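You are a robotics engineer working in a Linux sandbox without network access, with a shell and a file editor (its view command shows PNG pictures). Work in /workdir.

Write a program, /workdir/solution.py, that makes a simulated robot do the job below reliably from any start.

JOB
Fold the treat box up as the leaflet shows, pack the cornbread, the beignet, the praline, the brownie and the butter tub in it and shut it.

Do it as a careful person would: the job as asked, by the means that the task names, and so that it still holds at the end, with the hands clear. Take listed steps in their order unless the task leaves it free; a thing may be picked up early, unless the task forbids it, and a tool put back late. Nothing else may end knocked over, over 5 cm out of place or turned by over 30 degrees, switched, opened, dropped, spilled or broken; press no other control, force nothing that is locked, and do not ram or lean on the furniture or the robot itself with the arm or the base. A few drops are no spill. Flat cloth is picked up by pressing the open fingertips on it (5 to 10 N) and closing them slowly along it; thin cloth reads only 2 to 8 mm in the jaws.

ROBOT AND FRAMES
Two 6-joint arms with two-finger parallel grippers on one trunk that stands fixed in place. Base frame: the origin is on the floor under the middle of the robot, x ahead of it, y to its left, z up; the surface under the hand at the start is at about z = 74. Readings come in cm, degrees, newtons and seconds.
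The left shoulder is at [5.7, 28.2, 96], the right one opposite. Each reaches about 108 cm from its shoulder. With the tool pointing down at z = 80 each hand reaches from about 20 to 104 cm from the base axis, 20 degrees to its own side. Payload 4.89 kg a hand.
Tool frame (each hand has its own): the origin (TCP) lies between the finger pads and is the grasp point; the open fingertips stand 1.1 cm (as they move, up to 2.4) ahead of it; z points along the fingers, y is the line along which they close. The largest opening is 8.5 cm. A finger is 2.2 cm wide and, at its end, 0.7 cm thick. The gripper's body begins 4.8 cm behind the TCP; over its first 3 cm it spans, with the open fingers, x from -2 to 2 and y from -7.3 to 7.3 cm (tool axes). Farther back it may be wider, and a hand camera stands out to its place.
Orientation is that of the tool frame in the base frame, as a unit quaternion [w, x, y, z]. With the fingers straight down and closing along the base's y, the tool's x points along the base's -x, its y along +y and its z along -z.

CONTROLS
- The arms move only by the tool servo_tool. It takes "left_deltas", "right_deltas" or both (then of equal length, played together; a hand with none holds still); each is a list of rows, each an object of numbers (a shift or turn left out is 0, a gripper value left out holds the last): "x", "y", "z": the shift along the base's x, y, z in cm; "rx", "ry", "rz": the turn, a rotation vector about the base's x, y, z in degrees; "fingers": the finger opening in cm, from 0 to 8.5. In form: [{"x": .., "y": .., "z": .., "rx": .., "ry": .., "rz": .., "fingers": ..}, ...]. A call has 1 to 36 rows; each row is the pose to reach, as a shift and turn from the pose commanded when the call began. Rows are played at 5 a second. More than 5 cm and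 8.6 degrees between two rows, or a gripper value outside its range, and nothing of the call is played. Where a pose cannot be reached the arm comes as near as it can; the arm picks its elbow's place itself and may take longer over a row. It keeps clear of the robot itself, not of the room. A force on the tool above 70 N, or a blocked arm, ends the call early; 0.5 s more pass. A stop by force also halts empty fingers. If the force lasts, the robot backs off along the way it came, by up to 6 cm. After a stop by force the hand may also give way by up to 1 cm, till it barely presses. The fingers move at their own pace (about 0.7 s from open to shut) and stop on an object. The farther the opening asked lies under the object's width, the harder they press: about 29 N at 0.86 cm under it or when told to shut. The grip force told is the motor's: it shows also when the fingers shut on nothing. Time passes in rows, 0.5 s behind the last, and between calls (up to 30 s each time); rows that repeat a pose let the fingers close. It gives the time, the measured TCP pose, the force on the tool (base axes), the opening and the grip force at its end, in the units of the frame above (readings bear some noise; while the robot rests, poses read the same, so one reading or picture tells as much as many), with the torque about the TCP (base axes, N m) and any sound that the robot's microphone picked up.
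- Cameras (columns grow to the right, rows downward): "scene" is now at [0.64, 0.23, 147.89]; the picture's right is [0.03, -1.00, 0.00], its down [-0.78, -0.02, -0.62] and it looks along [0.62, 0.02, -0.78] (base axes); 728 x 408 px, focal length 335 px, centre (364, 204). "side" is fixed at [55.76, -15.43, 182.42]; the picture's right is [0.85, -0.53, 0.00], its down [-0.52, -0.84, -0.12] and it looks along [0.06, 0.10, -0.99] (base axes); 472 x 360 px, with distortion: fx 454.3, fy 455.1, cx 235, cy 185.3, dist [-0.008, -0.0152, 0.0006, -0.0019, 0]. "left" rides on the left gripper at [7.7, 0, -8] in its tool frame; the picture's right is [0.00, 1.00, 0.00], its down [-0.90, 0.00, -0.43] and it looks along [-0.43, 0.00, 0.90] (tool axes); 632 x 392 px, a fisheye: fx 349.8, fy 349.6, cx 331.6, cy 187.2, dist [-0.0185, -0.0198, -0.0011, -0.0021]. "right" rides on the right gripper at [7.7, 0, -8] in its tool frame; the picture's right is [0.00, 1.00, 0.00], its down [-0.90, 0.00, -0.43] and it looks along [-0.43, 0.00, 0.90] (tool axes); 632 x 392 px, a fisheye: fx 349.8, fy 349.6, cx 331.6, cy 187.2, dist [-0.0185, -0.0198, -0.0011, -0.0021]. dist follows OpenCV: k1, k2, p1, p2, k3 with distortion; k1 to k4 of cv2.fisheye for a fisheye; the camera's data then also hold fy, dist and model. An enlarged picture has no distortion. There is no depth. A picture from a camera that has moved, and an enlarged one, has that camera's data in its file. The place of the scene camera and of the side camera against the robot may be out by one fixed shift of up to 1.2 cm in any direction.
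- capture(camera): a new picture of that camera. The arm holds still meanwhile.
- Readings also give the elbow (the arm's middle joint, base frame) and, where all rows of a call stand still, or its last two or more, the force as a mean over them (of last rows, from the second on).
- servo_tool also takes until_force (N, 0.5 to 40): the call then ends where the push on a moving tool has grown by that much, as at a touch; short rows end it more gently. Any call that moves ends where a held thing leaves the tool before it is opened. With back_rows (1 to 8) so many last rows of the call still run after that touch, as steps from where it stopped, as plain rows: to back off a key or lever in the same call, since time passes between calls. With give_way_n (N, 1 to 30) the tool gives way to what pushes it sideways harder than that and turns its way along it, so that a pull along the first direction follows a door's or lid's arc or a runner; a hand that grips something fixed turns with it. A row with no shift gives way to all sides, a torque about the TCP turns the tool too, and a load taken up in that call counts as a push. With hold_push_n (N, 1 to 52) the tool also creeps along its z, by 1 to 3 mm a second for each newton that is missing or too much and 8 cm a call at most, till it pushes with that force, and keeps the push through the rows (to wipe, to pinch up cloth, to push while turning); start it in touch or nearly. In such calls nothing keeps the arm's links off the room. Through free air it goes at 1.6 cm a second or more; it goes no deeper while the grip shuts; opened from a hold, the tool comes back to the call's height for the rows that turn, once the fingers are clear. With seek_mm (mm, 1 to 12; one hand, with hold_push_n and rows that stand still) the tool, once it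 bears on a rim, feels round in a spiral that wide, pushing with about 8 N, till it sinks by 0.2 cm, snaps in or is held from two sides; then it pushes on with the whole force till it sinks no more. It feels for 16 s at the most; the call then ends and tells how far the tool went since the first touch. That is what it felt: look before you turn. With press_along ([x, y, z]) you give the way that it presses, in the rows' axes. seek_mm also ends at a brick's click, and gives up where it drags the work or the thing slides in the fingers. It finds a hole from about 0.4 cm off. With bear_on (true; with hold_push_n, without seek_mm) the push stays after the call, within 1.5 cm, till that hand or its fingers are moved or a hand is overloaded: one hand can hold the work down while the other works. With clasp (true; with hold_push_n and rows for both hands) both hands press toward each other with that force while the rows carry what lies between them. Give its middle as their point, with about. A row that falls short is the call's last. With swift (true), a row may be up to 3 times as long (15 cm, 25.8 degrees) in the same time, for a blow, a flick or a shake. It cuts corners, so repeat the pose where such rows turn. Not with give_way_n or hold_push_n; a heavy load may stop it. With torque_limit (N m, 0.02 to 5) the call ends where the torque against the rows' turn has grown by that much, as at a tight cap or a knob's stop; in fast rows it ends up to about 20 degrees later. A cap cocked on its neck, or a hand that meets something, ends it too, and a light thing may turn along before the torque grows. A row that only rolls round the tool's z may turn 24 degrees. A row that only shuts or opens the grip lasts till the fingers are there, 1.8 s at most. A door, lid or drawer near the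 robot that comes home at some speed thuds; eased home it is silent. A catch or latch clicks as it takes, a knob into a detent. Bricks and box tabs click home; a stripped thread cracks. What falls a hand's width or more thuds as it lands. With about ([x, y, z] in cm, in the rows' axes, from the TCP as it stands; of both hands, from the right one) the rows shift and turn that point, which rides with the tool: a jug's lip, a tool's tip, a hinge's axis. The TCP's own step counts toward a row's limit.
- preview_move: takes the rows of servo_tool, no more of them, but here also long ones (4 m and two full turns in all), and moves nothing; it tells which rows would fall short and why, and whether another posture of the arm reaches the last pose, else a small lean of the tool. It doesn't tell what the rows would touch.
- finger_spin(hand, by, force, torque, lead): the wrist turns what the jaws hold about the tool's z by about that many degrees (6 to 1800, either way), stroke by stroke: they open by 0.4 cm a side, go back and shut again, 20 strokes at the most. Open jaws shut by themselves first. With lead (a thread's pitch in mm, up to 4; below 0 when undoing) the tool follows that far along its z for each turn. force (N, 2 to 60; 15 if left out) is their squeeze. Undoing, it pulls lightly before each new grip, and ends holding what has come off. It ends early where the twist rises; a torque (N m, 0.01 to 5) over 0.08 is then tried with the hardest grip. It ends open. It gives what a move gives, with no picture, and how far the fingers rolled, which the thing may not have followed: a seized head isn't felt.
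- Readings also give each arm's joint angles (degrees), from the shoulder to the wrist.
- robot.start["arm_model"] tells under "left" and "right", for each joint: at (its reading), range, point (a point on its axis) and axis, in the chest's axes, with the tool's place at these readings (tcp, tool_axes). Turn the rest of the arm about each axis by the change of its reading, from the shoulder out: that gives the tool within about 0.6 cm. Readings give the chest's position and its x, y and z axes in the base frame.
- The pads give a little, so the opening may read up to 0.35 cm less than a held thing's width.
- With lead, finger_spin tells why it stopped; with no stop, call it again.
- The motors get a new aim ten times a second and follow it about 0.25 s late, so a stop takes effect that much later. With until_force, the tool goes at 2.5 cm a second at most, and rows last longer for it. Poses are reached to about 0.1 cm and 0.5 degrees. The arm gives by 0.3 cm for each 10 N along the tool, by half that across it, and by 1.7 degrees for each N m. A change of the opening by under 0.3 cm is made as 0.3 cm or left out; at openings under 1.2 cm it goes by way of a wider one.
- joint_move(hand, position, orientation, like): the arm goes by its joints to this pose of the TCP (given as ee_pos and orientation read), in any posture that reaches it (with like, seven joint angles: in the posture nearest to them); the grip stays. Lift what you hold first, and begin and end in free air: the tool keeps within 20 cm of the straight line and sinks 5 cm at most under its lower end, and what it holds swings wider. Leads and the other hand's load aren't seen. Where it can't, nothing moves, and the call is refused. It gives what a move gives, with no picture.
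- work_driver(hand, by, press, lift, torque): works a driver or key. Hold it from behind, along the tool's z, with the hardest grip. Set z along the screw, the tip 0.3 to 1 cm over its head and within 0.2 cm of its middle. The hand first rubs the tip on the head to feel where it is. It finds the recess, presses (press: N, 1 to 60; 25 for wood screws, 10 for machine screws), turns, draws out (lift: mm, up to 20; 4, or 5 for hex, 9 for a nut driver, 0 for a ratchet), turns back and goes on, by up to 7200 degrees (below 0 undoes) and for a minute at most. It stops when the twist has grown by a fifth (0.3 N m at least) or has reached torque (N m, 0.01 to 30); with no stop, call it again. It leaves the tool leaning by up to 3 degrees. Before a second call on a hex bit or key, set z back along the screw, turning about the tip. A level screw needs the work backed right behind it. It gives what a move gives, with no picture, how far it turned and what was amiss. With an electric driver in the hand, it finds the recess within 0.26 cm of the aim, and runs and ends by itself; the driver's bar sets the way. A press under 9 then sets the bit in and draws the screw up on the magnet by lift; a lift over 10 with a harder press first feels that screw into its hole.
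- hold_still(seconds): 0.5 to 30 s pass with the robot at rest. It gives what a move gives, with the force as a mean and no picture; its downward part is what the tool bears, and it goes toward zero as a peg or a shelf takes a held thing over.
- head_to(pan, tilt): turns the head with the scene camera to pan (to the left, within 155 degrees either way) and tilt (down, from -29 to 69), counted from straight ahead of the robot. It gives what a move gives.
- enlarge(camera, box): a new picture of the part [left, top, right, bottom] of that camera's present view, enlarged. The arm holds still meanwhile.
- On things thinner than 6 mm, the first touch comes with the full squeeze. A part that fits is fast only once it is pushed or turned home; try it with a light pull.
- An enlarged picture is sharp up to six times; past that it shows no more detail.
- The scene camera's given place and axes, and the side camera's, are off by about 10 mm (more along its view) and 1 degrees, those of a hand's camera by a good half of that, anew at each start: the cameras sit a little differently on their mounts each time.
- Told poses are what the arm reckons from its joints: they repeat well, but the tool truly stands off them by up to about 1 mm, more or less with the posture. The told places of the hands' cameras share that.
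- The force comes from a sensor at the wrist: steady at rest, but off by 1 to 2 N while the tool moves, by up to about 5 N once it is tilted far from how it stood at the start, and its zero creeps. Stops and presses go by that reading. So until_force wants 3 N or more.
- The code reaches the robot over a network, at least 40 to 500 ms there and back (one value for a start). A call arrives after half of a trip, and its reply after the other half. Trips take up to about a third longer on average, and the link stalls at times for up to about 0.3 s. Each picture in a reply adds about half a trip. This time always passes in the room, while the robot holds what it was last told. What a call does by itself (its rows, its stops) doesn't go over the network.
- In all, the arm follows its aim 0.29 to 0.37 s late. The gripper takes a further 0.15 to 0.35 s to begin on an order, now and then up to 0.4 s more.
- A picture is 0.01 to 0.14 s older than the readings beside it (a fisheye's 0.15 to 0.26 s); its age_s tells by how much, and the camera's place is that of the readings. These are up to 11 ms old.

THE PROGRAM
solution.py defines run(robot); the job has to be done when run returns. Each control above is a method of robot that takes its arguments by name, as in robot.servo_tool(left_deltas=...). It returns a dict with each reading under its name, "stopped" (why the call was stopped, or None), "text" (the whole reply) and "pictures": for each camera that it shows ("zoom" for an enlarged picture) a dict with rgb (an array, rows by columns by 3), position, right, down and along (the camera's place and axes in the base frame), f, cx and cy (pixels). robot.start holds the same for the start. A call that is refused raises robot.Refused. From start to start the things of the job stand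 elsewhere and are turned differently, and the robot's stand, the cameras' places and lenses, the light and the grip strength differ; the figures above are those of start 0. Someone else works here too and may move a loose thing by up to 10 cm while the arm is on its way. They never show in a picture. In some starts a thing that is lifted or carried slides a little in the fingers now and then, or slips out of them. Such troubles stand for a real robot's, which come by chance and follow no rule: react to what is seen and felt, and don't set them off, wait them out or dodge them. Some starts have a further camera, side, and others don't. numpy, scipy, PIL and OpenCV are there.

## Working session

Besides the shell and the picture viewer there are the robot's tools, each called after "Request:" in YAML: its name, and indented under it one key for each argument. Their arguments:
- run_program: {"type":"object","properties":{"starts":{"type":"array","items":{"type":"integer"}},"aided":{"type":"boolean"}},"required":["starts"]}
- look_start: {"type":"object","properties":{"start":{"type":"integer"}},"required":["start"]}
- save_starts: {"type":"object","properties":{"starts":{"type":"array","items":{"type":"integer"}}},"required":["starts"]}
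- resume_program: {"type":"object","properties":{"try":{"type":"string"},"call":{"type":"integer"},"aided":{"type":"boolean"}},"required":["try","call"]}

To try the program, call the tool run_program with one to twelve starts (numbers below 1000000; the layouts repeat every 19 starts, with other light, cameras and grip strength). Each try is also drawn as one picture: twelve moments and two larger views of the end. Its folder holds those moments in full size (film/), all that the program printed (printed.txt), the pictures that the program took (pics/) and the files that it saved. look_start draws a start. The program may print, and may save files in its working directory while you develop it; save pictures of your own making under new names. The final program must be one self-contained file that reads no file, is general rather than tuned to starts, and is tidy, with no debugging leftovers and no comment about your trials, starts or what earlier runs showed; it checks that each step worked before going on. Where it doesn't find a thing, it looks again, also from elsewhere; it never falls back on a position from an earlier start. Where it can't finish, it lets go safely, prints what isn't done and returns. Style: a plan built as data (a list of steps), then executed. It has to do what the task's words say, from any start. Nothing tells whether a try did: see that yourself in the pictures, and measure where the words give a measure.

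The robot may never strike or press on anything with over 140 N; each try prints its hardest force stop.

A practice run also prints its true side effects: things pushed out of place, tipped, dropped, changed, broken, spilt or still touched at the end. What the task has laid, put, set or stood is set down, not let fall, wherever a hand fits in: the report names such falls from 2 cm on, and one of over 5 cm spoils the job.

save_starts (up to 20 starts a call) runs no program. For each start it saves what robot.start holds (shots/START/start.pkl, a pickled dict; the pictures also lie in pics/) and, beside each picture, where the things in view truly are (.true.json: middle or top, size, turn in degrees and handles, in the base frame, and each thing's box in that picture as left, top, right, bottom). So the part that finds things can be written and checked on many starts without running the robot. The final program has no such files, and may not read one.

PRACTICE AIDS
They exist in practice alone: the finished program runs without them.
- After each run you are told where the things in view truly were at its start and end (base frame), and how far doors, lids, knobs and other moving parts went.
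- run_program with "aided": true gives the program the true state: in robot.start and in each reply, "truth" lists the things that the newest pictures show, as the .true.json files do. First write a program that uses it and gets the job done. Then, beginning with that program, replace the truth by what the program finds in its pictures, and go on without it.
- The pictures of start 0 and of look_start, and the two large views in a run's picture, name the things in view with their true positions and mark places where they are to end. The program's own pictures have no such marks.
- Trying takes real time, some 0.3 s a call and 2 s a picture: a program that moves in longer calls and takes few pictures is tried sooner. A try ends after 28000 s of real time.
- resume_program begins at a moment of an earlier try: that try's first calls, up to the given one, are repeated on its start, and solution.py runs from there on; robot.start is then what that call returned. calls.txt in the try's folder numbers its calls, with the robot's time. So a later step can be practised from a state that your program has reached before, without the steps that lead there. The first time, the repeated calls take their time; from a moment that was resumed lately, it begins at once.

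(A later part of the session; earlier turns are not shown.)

```bash
cd /workdir; wc -l src/*.py; cat src/a_model.py
```

```text
  207 src/a_model.py
  205 src/b_arms.py
  279 src/c_vision.py
  235 src/d_job.py
  561 src/e_steps.py
  150 src/f_pack.py
   47 src/g_plan.py
 1684 total
"""Folds the flat treat box as its leaflet shows, packs the five foods in it and shuts it.

Lengths are in cm and angles in degrees. The box frame has its origin on the table under the middle
of the box's base, y toward the front wall and x across, toward the side that is farther from the robot.
"""
import re
from collections import namedtuple
from copy import copy
from itertools import chain, product

import cv2
import numpy as np
from scipy.optimize import least_squares, linear_sum_assignment
from scipy.spatial.distance import cdist
from scipy.spatial.transform import Rotation

HANDS = ("left", "right")
OTHER = {"left": "right", "right": "left"}
X, Y, Z = np.eye(3)
DOWN = np.diag([-1.0, 1.0, -1.0])
Pose = namedtuple("Pose", "p R w")


class Trouble(Exception):
    """A step did not work out."""


class NoWay(Trouble):
    """The arms cannot get there."""


# ---------------------------------------------------------------- geometry

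def vec(*values):
    return np.array(values, float)


def unit(v):
    return np.asarray(v, float) / np.linalg.norm(v)


def sin(degrees):
    return np.sin(np.radians(degrees))


def cos(degrees):
    return np.cos(np.radians(degrees))


def wrap(degrees, period=360):
    return (degrees + period / 2) % period - period / 2


def heading(v):
    return np.degrees(np.arctan2(v[1], v[0]))


def turned(rotvec):
    return cv2.Rodrigues(np.radians(np.asarray(rotvec, float)))[0]


def rotvec_of(R):
    return np.degrees(Rotation.from_matrix(R).as_rotvec())


def tool(camera, toward=0.0, lean=0.0):
    """Fingers down with the hand camera at one heading, then the wrist leant toward another."""
    return turned(lean * vec(-sin(toward), cos(toward), 0)) @ turned((camera + 180) * Z) @ DOWN


def tip_length(w):
    """How far the fingertips stand ahead of the TCP at opening w."""
    return np.sqrt(5.715 ** 2 - (w / 2 - 0.6) ** 2) - 3.26


class Frame:
    """A place and a heading on the table."""

    def __init__(self, origin, yaw):
        self.origin, self.yaw, self.R = vec(*origin), float(yaw), turned(yaw * Z)

    def out(self, points):
        return np.asarray(points, float) @ self.R.T + self.origin

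    def into(self, points):
        return (np.asarray(points, float) - self.origin) @ self.R

    def tip(self, point, R, w=0.0, part=(0, 0, 0)):
        """The TCP pose that puts the fingertips, or a part of them in tool axes, at a point of this frame."""
        R = self.R @ R
        return Pose(self.out(point) - R @ (vec(*part) + tip_length(w) * Z), R, w)


def moved(frame, change):
    """A frame shifted along its own x and y and turned."""
    return Frame(frame.out((change[0], change[1], 0)), frame.yaw + change[2])


def raised(pose, height):
    return Pose(pose.p + height * Z, pose.R, pose.w)


# ---------------------------------------------------------------- the box

CARD = 0.19
WALL = 5.42
Panel = namedtuple("Panel", "parent hinge out outline")


def both_halves(half):
    return half + [(-x, y) for x, y in reversed(half)]


def box_panels():
    """The panels of the flat blank, each with a point of its crease and the way it lies from there."""
    panels = {
        "base": Panel(None, (0, 0), (1, 0), both_halves([(8.6, -7.46), (8.6, 7.46)])),
        "front wall": Panel("base", (0, 7.46), (0, 1), both_halves([(8.65, 7.46), (8.65, 12.87)])),
        "wall top": Panel("front wall", (0, 12.87), (0, 1), both_halves([(8.4, 12.87), (8.4, 13.35)])),
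        "inner wall": Panel("wall top", (0, 13.35), (0, 1), both_halves([(8.37, 13.35), (8.08, 18.57)])),
        "back wall": Panel("base", (0, -7.46), (0, -1), both_halves([(8.6, -12.87), (8.6, -7.46)])),
        "lid": Panel("back wall", (0, -12.87), (0, -1), both_halves([(8.28, -27.07), (8.28, -12.87)])),
        "flap": Panel("lid", (0, -27.07), (0, -1), both_halves([(6.65, -31.67), (7.78, -27.07)])),
    }
    side = [(8.6, -7.23), (14.03, -7.23), (14.03, 7.23), (8.6, 7.23)]
    ear = [(8.85, 7.23), (13.87, 7.23), (13.87, 11.26), (12.88, 13.2), (8.85, 13.2)]
    wing = [(8.28, -13.3), (9.25, -13.46), (10.23, -14.1), (11.15, -15.14), (12.07, -16.55), (13.08, -18.4),
            (13.08, -24.65), (8.28, -26.5)]
    tab = [(3.1, 18.57), (6.39, 18.57), (6.39, 18.77), (3.1, 18.77)]
    for name, sx in (("far", 1), ("near", -1)):
        panels[f"{name} tab"] = Panel("inner wall", (0, 18.57), (0, 1), [(x * sx, y) for x, y in tab])
        panels[f"{name} side"] = Panel("base", (8.6 * sx, 0), (sx, 0), [(x * sx, y) for x, y in side])
        panels[f"{name} wing"] = Panel("lid", (8.28 * sx, -21.5), (sx, 0), [(x * sx, y) for x, y in wing])
        for end, sy in (("front", 1), ("back", -1)):
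            panels[f"{name} {end} ear"] = Panel(f"{name} side", (8.6 * sx, 7.23 * sy), (0, sy),
                                                [(x * sx, y * sy) for x, y in ear])
    return panels


PANELS = box_panels()


def folded(name, points, angles):
    """Where points of a flat panel are in the box frame, with the creases at these angles."""
    points = np.asarray(points, float)
    while name != "base":
        panel = PANELS[name]
        hinge = vec(*panel.hinge, CARD / 2)
        points = (points - hinge) @ turned(np.cross(vec(*panel.out, 0), Z) * angles.get(name, 0)).T + hinge
        name = panel.parent
    return points


def card_faces(angles):
    """Both faces of every panel, as convex polygons in the box frame."""
    faces = []
    for name, panel in PANELS.items():
        faces += np.split(folded(name, [(*corner, z) for z in (0, CARD) for corner in panel.outline], angles), 2)
    return faces


def along_outline(outline, spacing):
    corners = np.array(outline, float)
    return np.vstack([np.linspace(a, b, int(np.linalg.norm(b - a) / spacing) + 1, endpoint=False)
                      for a, b in zip(corners, np.roll(corners, -1, 0))])


def card_points(angles):
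    """Points on the card that stands up from the table, for keeping clear of it."""
    points = [vec(0, 0, -50)[None]]
    for name, panel in PANELS.items():
        rim = along_outline(panel.outline, 1.4)
        flat = np.vstack([rim, (rim[::2] + rim.mean(0)) / 2])
        spots = folded(name, np.c_[flat, np.full(len(flat), CARD / 2)], angles)
        points.append(spots[spots[:, 2] > 0.8])
    return np.vstack(points)


# ---------------------------------------------------------------- the foods and the room

# The widths are those at the bottom, the middle and the top. The look is warmth, greenness, lightness and mottle.
# The grip is the widest and the narrowest opening to try, and the squeeze in newtons that holds without denting.
# The slot is x and y in the box and the heading along which the fingers close there.
Food = namedtuple("Food", "width height squareness widths look grip slot")
FOODS = {
    "cornbread": Food(4.6, 2.3, 30, (4.6, 4.6, 4.6), (1.61, 0.30, 0.47, 0.07), (4.47, 4.35, 1.5), (3.2, -4.2, 0)),
    "beignet": Food(4.7, 2.4, 3.6, (3.9, 4.8, 3.7), (0.75, 0.08, 1.0, 0.06), (4.5, 4.1, 2.0), (-3.2, -4.2, 0)),
    "praline": Food(4.3, 1.8, 2.9, (3.5, 4.4, 3.0), (1.35, 0.12, 0.38, 0.15), (4.08, 3.75, 3.0), (-4.75, 1.85, 90)),
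    "brownie": Food(4.2, 2.1, 30, (4.15, 4.2, 4.15), (1.06, -0.04, -0.15, 0.1), (3.95, 3.75, 1.5), (4.75, 1.85, 90)),
    "butter tub": Food(4.5, 2.3, 2, (3.85, 4.2, 4.6), (0.63, 0.06, 1.0, 0.18), (4.3, 4.1, 2.5), (0, 1.85, 90)),
}


def food_faces(food):
    """Level slices through a food."""
    ring = np.c_[cos(np.arange(0, 360, 15)), sin(np.arange(0, 360, 15))]
    ring /= 2 * np.linalg.norm(ring, food.squareness, axis=1, keepdims=True)
    return [np.c_[ring * np.interp(f, (0, 0.5, 1), food.widths), np.full(len(ring), f * food.height)]
            for f in np.linspace(0, 1, 7)]


# The table's frame has x inward from its front edge and y = 0 at the middle of the leaflet that leans behind it.
TABLE_HEIGHT = 74
TABLE_TOP = [vec((0, -104, 0), (0, 21.3, 0), (22.4, 21.3, 0), (22.4, -104, 0)),
             vec((22.4, -104, 0), (22.4, -21.2, 0), (45, -21.2, 0), (45, -104, 0))]
BOARD_HEIGHT = 0.8
BOARD = [vec(*((x, y, BOARD_HEIGHT) for x, y in both_halves([(8.5, -12), (8.5, 12)])))]
```

```bash
cd /workdir; cat src/b_arms.py
```

```text
# ---------------------------------------------------------------- the arms

JOINT_LIMITS = vec((-165, -90, 10, -60, 15, -170), (165, 107, 158, 268, 165, 170))
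# The balls that the robot keeps apart: the link that they lie on, how far along it, and their radius.
LINK_BALLS = vec(*((link, along, radius) for link, (first, last, count, radius) in enumerate((
    (4.2, 13.5, 3, 9.6), (4, 39.4, 9, 6.2), (-2.3, 11.1, 4, 7.4), (1, 39, 10, 6.2), (0, 8.5, 3, 7.2), (-3.1, 10.2, 6, 4.5),
    (-3.3, 11, 6, 4.4))) for along in np.linspace(first, last, count)))
FINGER_BALLS, HAND_BALLS = 6, 14


def arm_joints(hand, pose):
    """The joint angles at a pose, and where the links begin and point; None where it is out of reach."""
    mirror = vec(1, -1 if hand == "left" else 1, 1)
    shoulder = vec(6, -42, 96)
    along, across = mirror * pose.R[:, 2], mirror * pose.R[:, 0]
    wrist = mirror * pose.p - 24.21 * along
    away = np.hypot(*(wrist - shoulder)[:2])
    if away <= 14:
        return None
    q1 = np.radians(heading(wrist - shoulder)) - np.arcsin(13.4 / away)
    ahead, aside = vec(np.cos(q1), np.sin(q1), 0), vec(-np.sin(q1), np.cos(q1), 0)
    roll = np.arcsin(np.clip(-along @ aside, -0.999, 0.999))
    up = -(along + np.sin(roll) * aside)
    pitch = np.arctan2(up @ ahead, up[2])
    link = np.cos(pitch) * ahead - np.sin(pitch) * Z
    bend = wrist - 10 * link
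    far, high = (bend - shoulder) @ ahead, (bend - shoulder)[2]
    fold = (far ** 2 + high ** 2 - 42.5 ** 2 - 39.2 ** 2) / (2 * 42.5 * 39.2)
    if abs(fold) > 1:
        return None
    q3 = np.arccos(fold)
    q2 = np.arctan2(far, high) - np.arctan2(39.2 * np.sin(q3), 42.5 + 39.2 * fold)
    q6 = np.arctan2(link @ np.cross(along, across), -link @ across)
    elbow = shoulder + 0.7 * aside + 42.5 * (np.sin(q2) * ahead + np.cos(q2) * Z)
    starts = [shoulder, shoulder + 13.8 * aside, elbow + 13.1 * aside, elbow - 1.6 * aside, bend - 12.7 * aside, bend, wrist]
    ways = [aside, (elbow - shoulder - 0.7 * aside) / 42.5, -aside, (bend - 12.7 * aside - elbow) / 39.2, aside, link, along]
    return np.degrees([q1, q2, q3, q2 + q3 - pitch, roll + np.pi / 2, q6]), np.array([starts, ways]) * mirror


def arm_balls(hand, pose):
    """Balls (x, y, z, radius) that cover an arm, its fingers first, or None where it cannot take the pose."""
    found = arm_joints(hand, pose)
    if found is None or (found[0] < JOINT_LIMITS[0]).any() or (found[0] > JOINT_LIMITS[1]).any():
        return None
    half, tip = pose.w / 2, tip_length(pose.w)
    balls = [(0, s * (half + 0.45), tip - h, 1.1) for h in (1.1, 2.4, 3.7) for s in (1, -1)]
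    balls += [(0, s * (half + 1.4), tip - 5.6, 1.9) for s in (1, -1)]
    balls += [(0, s * (4.5 + 0.2 * half), -6.4, 1.9) for s in (1, -1)]
    balls += [(0, 0, -7.6, 3.0), (-3.4, 0, -10.5, 2.7), (5, 0, -10.8, 2.0), (8.2, 0, -10.3, 2.6)]
    balls = np.array(balls, float)
    balls[:, :3] = balls[:, :3] @ pose.R.T + pose.p
    starts, ways = found[1][:, LINK_BALLS[:, 0].astype(int)]
    return np.vstack([balls, np.column_stack([starts + LINK_BALLS[:, 1:2] * ways, LINK_BALLS[:, 2]])])


def gap(a, b):
    """The room between two sets of balls; the second may be bare points."""
    return (cdist(a[:, :3], b[:, :3]) - a[:, 3:] - (b[:, 3] if b.shape[1] > 3 else 0)).min()


def between(hand, a, b, step, turn):
    """Poses from a to b in even rows; the hand spins the way that its last joint allows."""
    def tilt_and_spin(pose):
        axis = np.cross(Z, -pose.R[:, 2])
        tilt = axis * np.degrees(np.arccos(np.clip(-pose.R[2, 2], -1, 1))) / max(np.linalg.norm(axis), 1e-9)
        spin = heading(-(turned(-tilt) @ pose.R)[:, 0])
        found = arm_joints(hand, pose)
        if found is not None:
            joints = (found[0][0] - found[0][5]) * (-1 if hand == "left" else 1)
            spin = joints + wrap(spin - joints)
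        return tilt + spin * Z

    first, last = tilt_and_spin(a), tilt_and_spin(b)
    count = max(1, int(np.ceil(max(np.linalg.norm(b.p - a.p) / step, np.linalg.norm(last - first) / turn) - 1e-6)))

    def at(f):
        now = first + f * (last - first)
        return Pose(a.p + f * (b.p - a.p), turned(now * (1, 1, 0)) @ turned(now * Z) @ DOWN, a.w + f * (b.w - a.w))
    return at, count


def rows_through(paths, step=4.5, turn=7.8):
    """Rows that lead each hand through its poses, the hands keeping pace with each other."""
    rows = {hand: [] for hand in paths}
    for i in range(1, max(map(len, paths.values()))):
        legs = {hand: between(hand, path[min(i - 1, len(path) - 1)], path[min(i, len(path) - 1)], step, turn)
                for hand, path in paths.items()}
        count = max(n for _, n in legs.values())
        for hand, (at, _) in legs.items():
            rows[hand] += [at(k / count) for k in range(1, count + 1)]
    return rows


def nearest_on(poses, point):
    """The pose on the line through these poses that is nearest to a point."""
    found = []
    for a, b in zip(poses, poses[1:]):
        leg = b.p - a.p
        found.append(b._replace(p=a.p + leg * np.clip((point - a.p) @ leg / max(leg @ leg, 1e-9), 0, 1)))
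    return min(found, key=lambda pose: np.linalg.norm(pose.p - point))


class Room:
    """The fixed things. The table's frame has x inward from its front edge and y = 0 at the leaflet's middle."""

    def __init__(self, table):
        self.table = table

    def clearance(self, balls):
        """How far an arm is from the room and from the robot's own stand and shoulder."""
        if balls is None:
            return -20.0
        depth, along, height = self.table.into(balls[:, :3]).T
        radius = np.minimum(balls[:, 3], 4.5)

        def outside(*beyond):
            beyond = np.array(beyond)
            return np.linalg.norm(np.maximum(beyond, 0), axis=0) + np.minimum(beyond.max(0), 0) - radius

        slope = ((22.4 - depth) * 26.5 + height * 16.6) / np.hypot(26.5, 16.6)
        gaps = [outside(39.0 - depth, height - 14.4), outside(45 - depth, -22 - along), outside(53 - depth),
                outside(slope, height - 26.7, np.abs(along) - 21.2),
                outside(depth - 21, np.abs(along + 7) - 12.5, height - 3.4)[FINGER_BALLS:],
                outside(height)[FINGER_BALLS:], outside(balls[:, 0] - 15, balls[:, 2] - 82)]
        return min(*(g.min() for g in gaps), gap(balls[:HAND_BALLS], balls[HAND_BALLS:HAND_BALLS + 5]))


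class Arms:
    """Moves the two arms and keeps track of what they were told."""

    def __init__(self, robot):
        self.robot, self.reply = robot, robot.start
        self.told = {hand: self.pose(hand) for hand in HANDS}
        self.carrying, self.clicks = False, 0

    def take_in(self, reply):
        self.reply = reply
        self.clicks += sum(line.count("click") for line in reply["text"].splitlines() if "heard" in line)

    def pose(self, hand):
        w, x, y, z = self.reply[hand + "_orientation"]
        return Pose(vec(*self.reply[hand + "_ee_pos"]), Rotation.from_quat([x, y, z, w]).as_matrix(),
                    float(np.clip(self.reply[hand + "_grip_width"], 0, 8.5)))

    def force(self, hand):
        return vec(*self.reply.get(hand + "_mean force", self.reply[hand + "_wrist_force"]))

    def fingertip(self, hand, part=(0, 0, 0)):
        pose = self.pose(hand)
        return pose.p + pose.R @ (vec(*part) + tip_length(pose.w) * Z)

    def take_as_told(self, hand):
        """After pressing, the pose that was told is not known exactly; in free air it is where the hand is."""
        self.told[hand] = self.pose(hand)._replace(w=self.told[hand].w)

    def play(self, rows, **asked):
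        """Plays rows of poses and tells whether a touch that was asked for ended them."""
        for first in range(0, max(map(len, rows.values())), 36):
            options = dict(asked)
            chunk = {hand: poses[first:first + 36] for hand, poses in rows.items()}
            for hand, poses in chunk.items():
                told = self.told[hand]
                options[hand + "_deltas"] = [
                    dict(zip(("x", "y", "z", "rx", "ry", "rz", "fingers"),
                             map(float, np.r_[pose.p - told.p, rotvec_of(pose.R @ told.R.T), np.clip(pose.w, 0, 8.5)])))
                    for pose in poses]
            self.take_in(self.robot.servo_tool(**options))
            text, stopped = self.reply["text"], self.reply["stopped"]
            fell_short = "out of reach" in text
            touched = bool(stopped) and "as much as was asked" in text
            for hand, poses in chunk.items():
                if touched:
                    self.told[hand] = nearest_on([self.told[hand]] + poses, self.pose(hand).p)
                elif stopped or fell_short or "hold_push_n" in options:
                    self.told[hand] = self.pose(hand)._replace(w=poses[-1].w)
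                else:
                    self.told[hand] = poses[-1]
            if touched:
                return True
            if stopped and "left the tool" in stopped and not self.carrying:
                row = int(re.search(r"row (\d+)", stopped).group(1))
                return self.play({hand: poses[min(first + row, len(poses)) - 1:] for hand, poses in rows.items()}, **asked)
            if stopped or fell_short:
                raise Trouble(f"a move ended early ({stopped or 'out of reach'})")
        return False

    def move(self, hand, poses, step=4.5, turn=7.8, dwell=0, **options):
        rows = rows_through({hand: [self.told[hand]] + list(poses)}, step, turn)[hand]
        return self.play({hand: rows + rows[-1:] * dwell}, **options)

    def lower(self, hand, pose, step, force):
        """Lowers a hand toward a pose and tells whether it met something. The force is believed only at rest."""
        idle, height = self.force(hand)[2], np.inf
        while self.move(hand, [pose], step=step, dwell=1, until_force=force):
            self.wait(0.5)
            if self.force(hand)[2] - idle > 1.5 or height - self.pose(hand).p[2] < 0.06:
                return True
            height = self.pose(hand).p[2]
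        return False

    def wait(self, seconds):
        self.take_in(self.robot.hold_still(seconds=seconds))
        return self.reply
```

```bash
cd /workdir; cat src/d_job.py
```

```text
# ---------------------------------------------------------------- choosing and reaching poses

# A way for a hand to do its part: `at` gives its poses, `poses` are samples of them, the first one in free air.
Way = namedtuple("Way", "at poses handicap")
Stance = namedtuple("Stance", "room hand work hold")
ENOUGH = 2.0


def parked(hand):
    side = 1 if hand == "left" else -1
    return [Pose(vec(x, y * side, 108), DOWN, 8.5) for x, y in ((42, 34), (42, 48), (36, 60), (28, 40), (48, 20))]


def views(hand, point, turn=0, distances=(31, 25), slants=(0, 15, 30, 42)):
    """Poses from which a hand's camera looks at a point, the best first."""
    shoulder = heading(vec(6, 42 if hand == "left" else -42, 0) - point)
    poses = []
    for aside, slant, distance in product((0, 30, -30, 60, -60), slants, distances):
        camera = shoulder + turn + aside
        R = tool(camera, camera, slant - 15)
        eye = point + distance * vec(sin(slant) * cos(camera), sin(slant) * sin(camera), cos(slant))
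        poses.append(Pose(eye - R @ vec(7.7, 0, -8), R, 8.5))
    return poses


class Job:
    """The robot at work, with what it knows of the room, the box and the foods."""

    def __init__(self, robot):
        self.robot, self.arms = robot, Arms(robot)
        self.cameras = {"scene": Camera(1.5, 1), "left": Camera(0.6, 0.6), "right": Camera(0.6, 0.6)}
        self.room = self.board = self.box = self.holder = None
        self.angles, self.foods, self.packed = {}, {}, {}

    def card(self, *shapes):
        """Points on the standing card as it is, and as it is with some creases at other angles."""
        return self.box.out(np.vstack([card_points({**self.angles, **shape}) for shape in shapes or [{}]]))

    def room_for(self, hand, poses):
        """The room that an arm has through some poses, and the balls that it fills."""
        balls = [arm_balls(hand, pose) for pose in poses]
        room = min(map(self.room.clearance, balls))
        if room < -10:
            return -20.0, None
        joints = np.array([arm_joints(hand, pose)[0] for pose in poses])
        if np.ptp(joints[:, 5]) > 250:
            return -20.0, None
        return min(room, 0.5 + np.abs(joints[:, None] - JOINT_LIMITS).min() / 3), np.vstack(balls)

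    def best_hand(self, ways):
        """The hand, and the way for it, that leave the most room."""
        def score(choice):
            return min(self.room_for(choice[0], choice[1].poses)[0], 2 * ENOUGH) - choice[1].handicap

        choice = max(product(HANDS, ways), key=score)
        if score(choice) < -1:
            raise NoWay("no hand reaches the box")
        return choice

    def best_stance(self, works, holds, card):
        """The working hand and the ways of both hands that leave the most room."""
        best, best_score = Stance(-20.0, None, None, None), -20.0
        for hand in HANDS:
            holders = []
            for hold in holds:
                room, balls = self.room_for(OTHER[hand], hold.poses)
                if balls is not None:
                    room = min(room, gap(arm_balls(OTHER[hand], hold.poses[1])[:HAND_BALLS], card) + 1.2, ENOUGH)
                    holders.append((room, hold, balls))
            holders.sort(key=lambda holder: holder[1].handicap - holder[0])
            for work in works:
                room, balls = self.room_for(hand, work.poses)
                for hold_room, hold, hold_balls in holders:
                    crossed = (work.poses[1].p - hold.poses[1].p)[1] * (1 if hand == "right" else -1)
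                    handicap = work.handicap + hold.handicap + max(crossed, 0) / 15
                    if min(room, hold_room) - handicap > best_score:
                        least = min(room, hold_room, gap(balls, hold_balls))
                        if least - handicap > best_score:
                            best, best_score = Stance(least, hand, work, hold), least - handicap
        return best

    def clear_pose(self, hand, poses, others):
        """The first of the poses that is well clear of all, also of the other hand at some poses; else the clearest."""
        card = self.card()
        other = [arm_balls(OTHER[hand], pose) for pose in others]

        def room(pose):
            balls = arm_balls(hand, pose)
            if balls is None:
                return -20.0
            return min(3.5, self.room.clearance(balls), gap(balls, card), *(gap(balls, b) for b in other if b is not None))
        return max(poses, key=room)

    def route_room(self, starts, rows, card, needed=-10.0):
        """The least room along rows of poses, a hand with none staying at its start."""
        balls = {hand: arm_balls(hand, starts[hand]) for hand in HANDS}
        least = np.inf
        for poses in zip(*rows.values()):
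            for hand, pose in zip(rows, poses):
                balls[hand] = arm_balls(hand, pose)
                least = min(least, self.room.clearance(balls[hand]))
                if least < needed:
                    return least
                least = min(least, gap(balls[hand][:HAND_BALLS], card))
            if all(b is not None for b in balls.values()):
                least = min(least, gap(*balls.values()))
        return least

    def route(self, starts, goals):
        """Rows that take one or both hands to poses in free air by a way that is clear."""
        card = self.card()

        def ways(hand):
            a, b = starts[hand], goals[hand]
            outward = vec(0, 12 if hand == "left" else -12, 0)
            yield [a, b, b, b]
            for lift, shift in ((5, 0), (5, 1), (14, 0), (14, 1), (24, 0), (24, 1.7)):
                top = min(max(a.p[2], b.p[2]) + lift, 118)
                yield [a, *(end._replace(p=vec(*end.p[:2], top) + shift * outward) for end in (a, b)), b]
            yield [a, raised(a, 6), parked(hand)[0]._replace(w=a.w), raised(b, 6), b]

        def schedules(paths):
            yield paths
            for first in HANDS if len(paths) == 2 else ():
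                early, late = paths[first], paths[OTHER[first]]
                yield {first: early[:-1] + early[-2:-1] * (len(late) - 2) + early[-1:],
                       OTHER[first]: late[:1] * (len(early) - 2) + late}

        def detours():
            dice = np.random.default_rng(0)
            for _ in range(300):
                paths = {}
                for hand, b in goals.items():
                    a = starts[hand]
                    vias = [end._replace(p=vec(*(end.p[:2] + dice.normal(0, 14, 2)), dice.uniform(92, 120))) for end in (a, b)]
                    paths[hand] = [a, raised(a, dice.uniform(0, 8)), *vias, raised(b, dice.uniform(0, 8)), b]
                yield from schedules(paths)

        def length(paths):
            return sum(np.linalg.norm(b.p - a.p) * (1 + 0.1 * len(path)) for path in paths.values() for a, b in zip(path, path[1:]))

        at_ends = min(self.route_room(starts, {hand: [poses[hand]] for hand in goals}, card) for poses in (starts, goals))
        needed = np.clip(at_ends - 0.3, -1.5, 1.0)
        choices = [dict(zip(goals, paths)) for paths in product(*map(ways, goals))]
        for paths in chain(sorted((paths for choice in choices for paths in schedules(choice)), key=length), detours()):
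            rows = rows_through(paths)
            if self.route_room(starts, rows, card, needed) >= needed:
                return rows
        raise NoWay("no clear way for the arms")

    def travel(self, **goals):
        self.arms.play(self.route(self.arms.told, goals))

    def travel_alone(self, hand, poses):
        """Takes a hand to the first of some poses, and the other hand out of the way of all of them."""
        other = OTHER[hand]
        self.travel(**{hand: poses[0], other: self.clear_pose(other, parked(other), poses)})

    def touch_down(self, hand, pose):
        """Lowers a hand till it touches the card, which is due at this pose."""
        if self.arms.lower(hand, raised(pose, 1), 0.5, 5):
            raise Trouble("something stands in the hand's way")
        if not self.arms.move(hand, [raised(pose, -0.7)], step=0.3, until_force=4):
            raise Trouble("the hand found nothing to press on")

    def hold_down(self, hand, pose, force=20):
        self.holder = hand
        self.touch_down(hand, pose)
        self.arms.move(hand, [self.arms.told[hand]], dwell=3, hold_push_n=force, press_along=[0, 0, -1], bear_on=True)

    def let_go(self):
        """Lifts the holding hand off the card."""
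        hand, self.holder = self.holder, None
        if hand:
            self.lift_hands([hand])

    def lift_hands(self, hands):
        self.arms.play({hand: [raised(self.arms.told[hand], up) for up in (1, 2, 4, 6, 8, 8)] for hand in hands})
        for hand in hands:
            self.arms.take_as_told(hand)

    def back_off(self):
        """Opens any grip and takes the hands off the work, the holding one last, or else both together."""
        arms = self.arms
        low = [hand for hand in HANDS if arms.pose(hand).p[2] < TABLE_HEIGHT + 20]
        try:
            for hand in low:
                pose = arms.told[hand]
                if hand != self.holder:
                    if arms.pose(hand).w > 0.15 and arms.reply[hand + "_finger_force"] > 1:
                        pose = pose._replace(w=min(arms.pose(hand).w + 1.5, 8.5))
                        arms.move(hand, [pose], dwell=3)
                    arms.move(hand, [pose._replace(p=pose.p - 8 * pose.R[:, 2])], step=2, dwell=1)
                    arms.take_as_told(hand)
            self.let_go()
        except Trouble:
            self.holder = None
            self.lift_hands(low)

    # ------------------------------------------------------------ looking

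    def picture(self, camera):
        return Picture(self.robot.capture(camera=camera)["pictures"][camera], self.cameras[camera])

    def look(self, **choices):
        """Pictures of the named hands, each from the first of its poses that is clear; another hand is parked."""
        goals = {}
        for hand in [*choices, *(hand for hand in HANDS if hand not in choices)]:
            goals[hand] = self.clear_pose(hand, choices.get(hand, []) + parked(hand), list(goals.values()))
        self.travel(**goals)
        self.arms.wait(0.5)
        return [self.picture(hand) for hand in choices]

    def inspect(self, unsure=()):
        """Looks at the box with both hands for its place and angles. If it is gone, the head camera looks for it."""
        self.let_go()
        for lost in (False, True):
            if lost:
                self.look()
                self.box = find_box(self.picture("scene"), self.room.table, self.angles)
            pictures = self.look(left=views("left", self.box.out((0, 10, 0))), right=views("right", self.box.out((0, -14, 0))))
            outline = Outline(pictures, self.room.table, self.box, self.angles)
            box, angles = outline.fit(self.box, self.angles, list(self.angles) + list(unsure) if lost else unsure)
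            if outline.match(box, angles) > 0.6:
                self.box, self.angles = box, angles
                return
        raise Trouble("the box is not seen clearly")

    def confirm_box(self):
        """Makes sure that the box has not been moved while the hands came."""
        outline = Outline([self.picture(hand) for hand in HANDS], self.room.table, self.box, self.angles)
        if outline.match(self.box, self.angles, 0.6) < 0.5 and np.sum(np.abs(outline.misfit(self.box, self.angles)) < 4) > 60:
            raise Trouble("the box has moved")
```

```bash
cd /workdir; sed -n 1,300p src/e_steps.py
```

```text
# ---------------------------------------------------------------- the steps

class Step:
    """A step of the plan: attempt() acts, and review() looks at what came of it and tells whether it is done."""

    name = ""

    def attempt(self, job):
        raise NotImplementedError

    def review(self, job):
        raise NotImplementedError


class Survey(Step):
    name = "find the table, the cutting board and the blank"

    def __init__(self):
        self.glances, self.found = [None, (-20, 55), (20, 55)], False

    def attempt(self, job):
        glance = self.glances.pop(0)
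        if glance:
            job.arms.play(rows_through({hand: [pose, raised(pose, 5)] for hand, pose in job.arms.told.items()}))
            job.robot.head_to(pan=glance[0], tilt=glance[1])
        scene = job.picture("scene")
        job.room = Room(find_table(scene))
        job.box = find_box(scene, job.room.table, {})
        pictures = []
        for hand, ends in (("right", (-20, 10)), ("left", (10, -20))):
            for y, turn, distances in ((ends[0], 0, (31, 25)), (ends[1], 0, (31, 25)), (-6, 80, (36, 30)), (ends[0], -80, (22, 26))):
                pictures += job.look(**{hand: views(hand, job.box.out((0, y, 0)), turn, distances)})
        first = pictures[0]
        box, _ = search([(first, first.card * 1.0 - first.blue)], card_faces({}), job.box, 8, range(-8, 9, 2))
        box = refine(first, first.border(first.warm, first.card, first.blue), card_faces({}), box)
        outline = Outline(pictures + [scene], job.room.table, box, {})
        job.box = outline.calibrate(box)
        job.room = Room(fit_table(pictures + [scene], job.room.table, job.box))
        job.board = find_board(scene, job.room.table)
        self.found = outline.match(job.box, {}) > 0.7

    def review(self, job):
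        return self.found


def pressing(box, spots, handicap=0.0):
    """Ways to press two fingertips side by side on the flat card at one of these spots."""
    ways = []
    for spot, toward, (lean, flip) in product(spots, range(0, 360, 30), ((12, 0), (25, 0), (25, 180), (38, 180))):
        def at(frame, point=(*spot, CARD + 1.1 * sin(lean)), R=tool(toward + flip, toward, lean)):
            return frame.tip(point, R, 2.4)
        ways.append(Way(at, [raised(at(box), 7), at(box)], handicap))
    return ways


def gripping_front_wall(*frames):
    ways = []
    for lean, camera in product((0, 15, -15), (0, 180)):
        def at(frame, z=2.6, w=2.6, R=tool(camera, 180, lean)):
            return frame.tip((0, 7.22, z), R, w)
        ways.append(Way(at, [at(frame, z) for frame in frames for z in (9.6, 2.6)], abs(lean) / 40))
    return ways


class Slide(Step):
    """Slides the box to a place beside the cutting board where both arms have room for the folds that follow."""

    def __init__(self, name, folds):
        self.name, self.folds, self.goal, self.slides = name, folds, None, 0

    def places(self, job):
        """Places where the box is on the table and clear of the board, the leaflet and the wall; the likeliest first."""
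        table, corners = job.room.table, np.vstack(card_faces(job.angles))
        edge = min(table.into(job.board.out(BOARD[0]))[:, 1].min(), -18.5)
        choices = product(np.arange(11, 22, 1.5), range(-40, 41, 10), (4, 9))
        for depth, yaw, spare in sorted(choices, key=lambda c: 3 * abs(c[0] - 17.5) + abs(c[1]) + 3 * c[2]):
            inward, along, _ = Frame((depth, 0, 0), yaw).out(corners).T
            if inward.max() < 38 and inward[:4].min() > 1:
                yield moved(table, (depth, edge - along.max() - spare, yaw))

    def best_place(self, job):
        trial, trials = copy(job), []
        for fold in self.folds:
            trials.append((fold, trial.angles))
            trial.angles = {**trial.angles, **fold.outcome}
        best, best_room = job.box, -20.0
        for tried, trial.box in enumerate(self.places(job)):
            room = ENOUGH
            for index, (fold, trial.angles) in enumerate(trials):
                room = min(room, fold.stance(trial).room)
                if room <= best_room:
                    trials.insert(0, trials.pop(index))
                    break
            else:
                best, best_room = trial.box, room
            if best_room > 1.3 - 0.008 * tried:
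                break
        return best

    def is_there(self, job):
        off = max(np.linalg.norm(job.box.origin - self.goal.origin) / 1.2, abs(wrap(job.box.yaw - self.goal.yaw)) / 3.5)
        return off < max(1, self.slides - 1)

    def attempt(self, job):
        self.goal = self.goal or self.best_place(job)
        if not self.is_there(job):
            self.slides += 1
            (self.carry_by_wall if job.angles.get("wall top", 0) > 60 else self.drag)(job)

    def drag(self, job):
        """Both hands press on the card, far apart, so that it turns with them."""
        arms, front = job.arms, [(0, 10), (0, 4)] if job.angles.get("front wall", 0) < 10 else [(0, 0)]
        ends = [[way._replace(poses=way.poses + [way.at(self.goal)]) for way in pressing(job.box, spots)]
                for spots in ([(0, -20), (0, -15)], front)]
        stance = job.best_stance(*ends, job.card())
        if stance.room < -0.5:
            raise NoWay("no room for both hands")
        ways = {stance.hand: stance.work, OTHER[stance.hand]: stance.hold}
        job.travel(**{hand: way.poses[0] for hand, way in ways.items()})
        job.confirm_box()
        for hand, way in ways.items():
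            job.touch_down(hand, way.poses[1])
        push = dict(hold_push_n=10, press_along=[0, 0, -1])
        arms.play({hand: [arms.told[hand]] * 3 for hand in HANDS}, **push)
        change = vec(*job.box.into(self.goal.origin)[:2], wrap(self.goal.yaw - job.box.yaw))
        paths = {hand: [raised(way.at(moved(job.box, f * change)), (arms.told[hand].p - way.poses[1].p)[2])
                        for f in np.linspace(0, 1, 5)] for hand, way in ways.items()}
        arms.play(rows_through(paths, step=0.8, turn=2.5), **push)
        job.box = self.goal
        job.lift_hands(HANDS)

    def carry_by_wall(self, job):
        hand, way = job.best_hand(gripping_front_wall(job.box, self.goal))
        job.travel_alone(hand, way.poses)
        job.confirm_box()
        job.arms.move(hand, [way.at(job.box), way.at(job.box, w=0.0)], step=2, dwell=4)
        job.arms.move(hand, [way.at(self.goal, w=0.0)], step=1.2, turn=3, dwell=1)
        job.box = self.goal
        job.arms.move(hand, [way.at(job.box)], dwell=4)
        job.arms.move(hand, [way.at(job.box, 9.6)], step=2)

    def review(self, job):
        job.inspect()
        return bool(self.goal) and self.is_there(job)


def pressing_front_wall(job, point=(0, 8.0, 5.45), lean=25):
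    poses = [job.box.tip(point, tool(camera, 90, lean), 2.4) for camera in (90, -90)]
    return [Way(None, [raised(pose, 7), pose], 0) for pose in poses]


class Fold(Step):
    """A step in which one hand holds the box down and the other works on it.

    The outcome gives the angles at which creases are due to rest after it, and accepted their bounds.
    """

    outcome, accepted, passes = {}, {}, ({},)

    def stance(self, job):
        return job.best_stance(self.works(job), self.holds(job), job.card(*self.passes))

    def attempt(self, job):
        stance = self.stance(job)
        if stance.room < 0.2:
            carry_out(job, Slide("make room", [self]))
            stance = self.stance(job)
        if stance.room < -0.5:
            raise NoWay("no room for both hands")
        job.travel(**{stance.hand: stance.work.poses[0], OTHER[stance.hand]: stance.hold.poses[0]})
        job.hold_down(OTHER[stance.hand], stance.hold.poses[1])
        job.confirm_box()
        self.work(job, stance.hand, stance.work.at)
        job.angles.update(self.outcome)

    def review(self, job):
        job.inspect(list(self.outcome))
        return all(least <= job.angles[name] <= most for name, (least, most) in self.accepted.items())


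class EdgeLift(Fold):
    """A fold that begins by lifting a flat panel with the friction of shut fingers on its free edge.

    The poses are functions of (outward, height), counted from the panel's crease.
    The lifted panel resists with at least so many newtons.
    """

    panel, length, resists = "", 0.0, 1.3

    def edge_pushes(self, job, offsets):
        """The fingers lean in over the card, so that their leading edge is the lowest; they straighten up as they go."""
        out = vec(*PANELS[self.panel].out, 0)
        inward = heading(-out)
        for offset, flip, last in product(offsets, (0, 180), (5, -8)):
            def at(outward, height, done=0.0, offset=offset, flip=flip, last=last):
                point = vec(*PANELS[self.panel].hinge, height) + offset * np.cross(Z, out) + outward * out
                return job.box.tip(point, tool(inward + flip, inward, 13 + (last - 13) * done), 0.0, (-1.1 if flip else 1.1, 0, 0))
            yield at, 0.3 * (last < 0)

    def feel_table(self, arms, hand, at):
        """Lowers the fingers outside the edge; returns the height at which they graze the table, and the idle force."""
        outside = self.length + 0.7
        arms.move(hand, [at(outside, 2), at(outside, 0.6)], dwell=2)
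        idle = arms.force(hand)
        for height in (0.05, -0.1, -0.25, -0.4):
            arms.move(hand, [at(outside, height)], step=0.15, dwell=3)
            push = (arms.force(hand) - idle)[2]
            if push > 2:
                return height + 0.03 * (push - 0.8), idle
        return -0.3, idle

    def bear_on_edge(self, arms, hand, at, height, idle):
        """Creeps up to the edge till the fingers bear on it with about 7 N; returns how far out they are then."""
        outward, edge = unit(at(1, 0).p - at(0, 0).p), self.length
        arms.move(hand, [at(edge + 0.6, height), at(edge, height)], step=0.3, dwell=2)
        while edge > self.length - 1.2:
            push = (arms.force(hand) - idle) @ outward
            if push > 6:
                return edge
            edge -= np.clip((7.5 - push) * 0.045, 0.08, 0.3)
            arms.move(hand, [at(edge, height)], dwell=2)
        return None

    def lift(self, arms, hand, at, path, ajar):
        """Pries the panel up a little, so that it stays ajar, then leads its edge along a path from where it lay."""
        length = self.length
        if ajar:
            return arms.move(hand, [at(length + 0.7, 0.6)] + [at(length - 0.3 + out, up - 0.4) for out, up in path])
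        for _ in range(4):
            height, idle = self.feel_table(arms, hand, at)
            edge = self.bear_on_edge(arms, hand, at, height, idle)
            if edge:
                rises = vec(0.07, 0.17, 0.35, 0.55, 0.78, 1, 1) * 1.15 * np.sqrt(length)
                pry = [at(edge - length + np.sqrt(length ** 2 - rise ** 2), height + rise) for rise in rises]
                arms.move(hand, pry + [at(length + 0.6, up) for up in (0.8 * rises[-1], 0.9, height + 0.2)])
                edge = self.bear_on_edge(arms, hand, at, height + 0.2, idle)
            arms.move(hand, [at((edge or length - 0.3) + out, up - 0.4) for out, up in path], dwell=2)
            if np.linalg.norm(arms.force(hand) - idle) > self.resists:
                return
            arms.move(hand, [raised(arms.told[hand], 1), at(length + 0.7, 4)])
        raise Trouble("the card's edge slips off the fingers")


class Crease(EdgeLift):
    """Lifts a flat panel and pushes it over well past where it is to stay, since it springs back."""

    def __init__(self, panel, length, final, accepted, offsets, spots):
        self.name = f"fold up the {panel}"
        self.panel, self.length, self.final, self.offsets, self.spots = panel, length, final, offsets, spots
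        self.outcome = {panel: 0.57 * final, **{name: -20 for name in PANELS if "ear" in name and PANELS[name].parent == panel}}
        self.accepted = {panel: accepted}
        self.passes = [{panel: angle} for angle in (100, 125, final)]

    def over(self, at, angles):
        radius = 0.76 * self.length
        return [at(radius * cos(a) + 0.09 * sin(a), 0.1 + radius * sin(a) - 0.09 * cos(a), min(1, (a - 55) / 70)) for a in angles]

    def works(self, job):
        return [Way(at, [at(self.length + 0.8, 8), at(self.length + 0.8, 0), *self.over(at, (90, self.final))], handicap)
                for at, handicap in self.edge_pushes(job, self.offsets)]

    def holds(self, job):
        return pressing(job.box, self.spots)

    def work(self, job, hand, at):
        arms, length, final = job.arms, self.length, self.final
        arc = [(length * (cos(a) - 1), length * sin(a)) for a in (10, 16, 23, 31, 39, 47, 55)]
        self.lift(arms, hand, at, arc, job.angles.get(self.panel, 0) > 18)
        arms.move(hand, self.over(at, [*np.arange(72, final - 18, 12), *np.linspace(final - 14, final, 5)]), dwell=2)
        arms.wait(5)
        arms.move(hand, self.over(at, (0.79 * final, 0.58 * final)) + [at(length * cos(0.56 * final) + 0.7, length + 2.5, 0.6)])


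def fold_side(side):
    inward = -2 if side == "far" else 2
    return Crease(f"{side} side", WALL, 162, (78, 125), (-4.5, 4.5, 0), [(inward, -4), (inward, 4)])


def fold_wing(side):
    inward = -2 if side == "far" else 2
    return Crease(f"{side} wing", 4.8, 170, (88, 125), (0, -2, 2), [(inward, y) for y in (-17, -20, -23)])


def fold_flap():
    return Crease("flap", 4.6, 108, (48, 80), (0, -4, 4), [(0, y) for y in (-15, -17, -19)])


class FoldEar(Fold):
    """Takes an ear loosely between the fingers, holds it nearly flat against its side and sets the side upright."""

    def __init__(self, side, end):
        panel = f"{side} {end} ear"
        self.name = f"fold in the {panel}"
        self.sx, self.sy = (1 if side == "far" else -1), (1 if end == "front" else -1)
        self.outcome, self.accepted = {panel: 88, f"{side} side": 90}, {panel: (55, 125), f"{side} side": (75, 110)}
        self.passes = [{panel: angle} for angle in (-30, 20, 60, 100)]

    def works(self, job):
```

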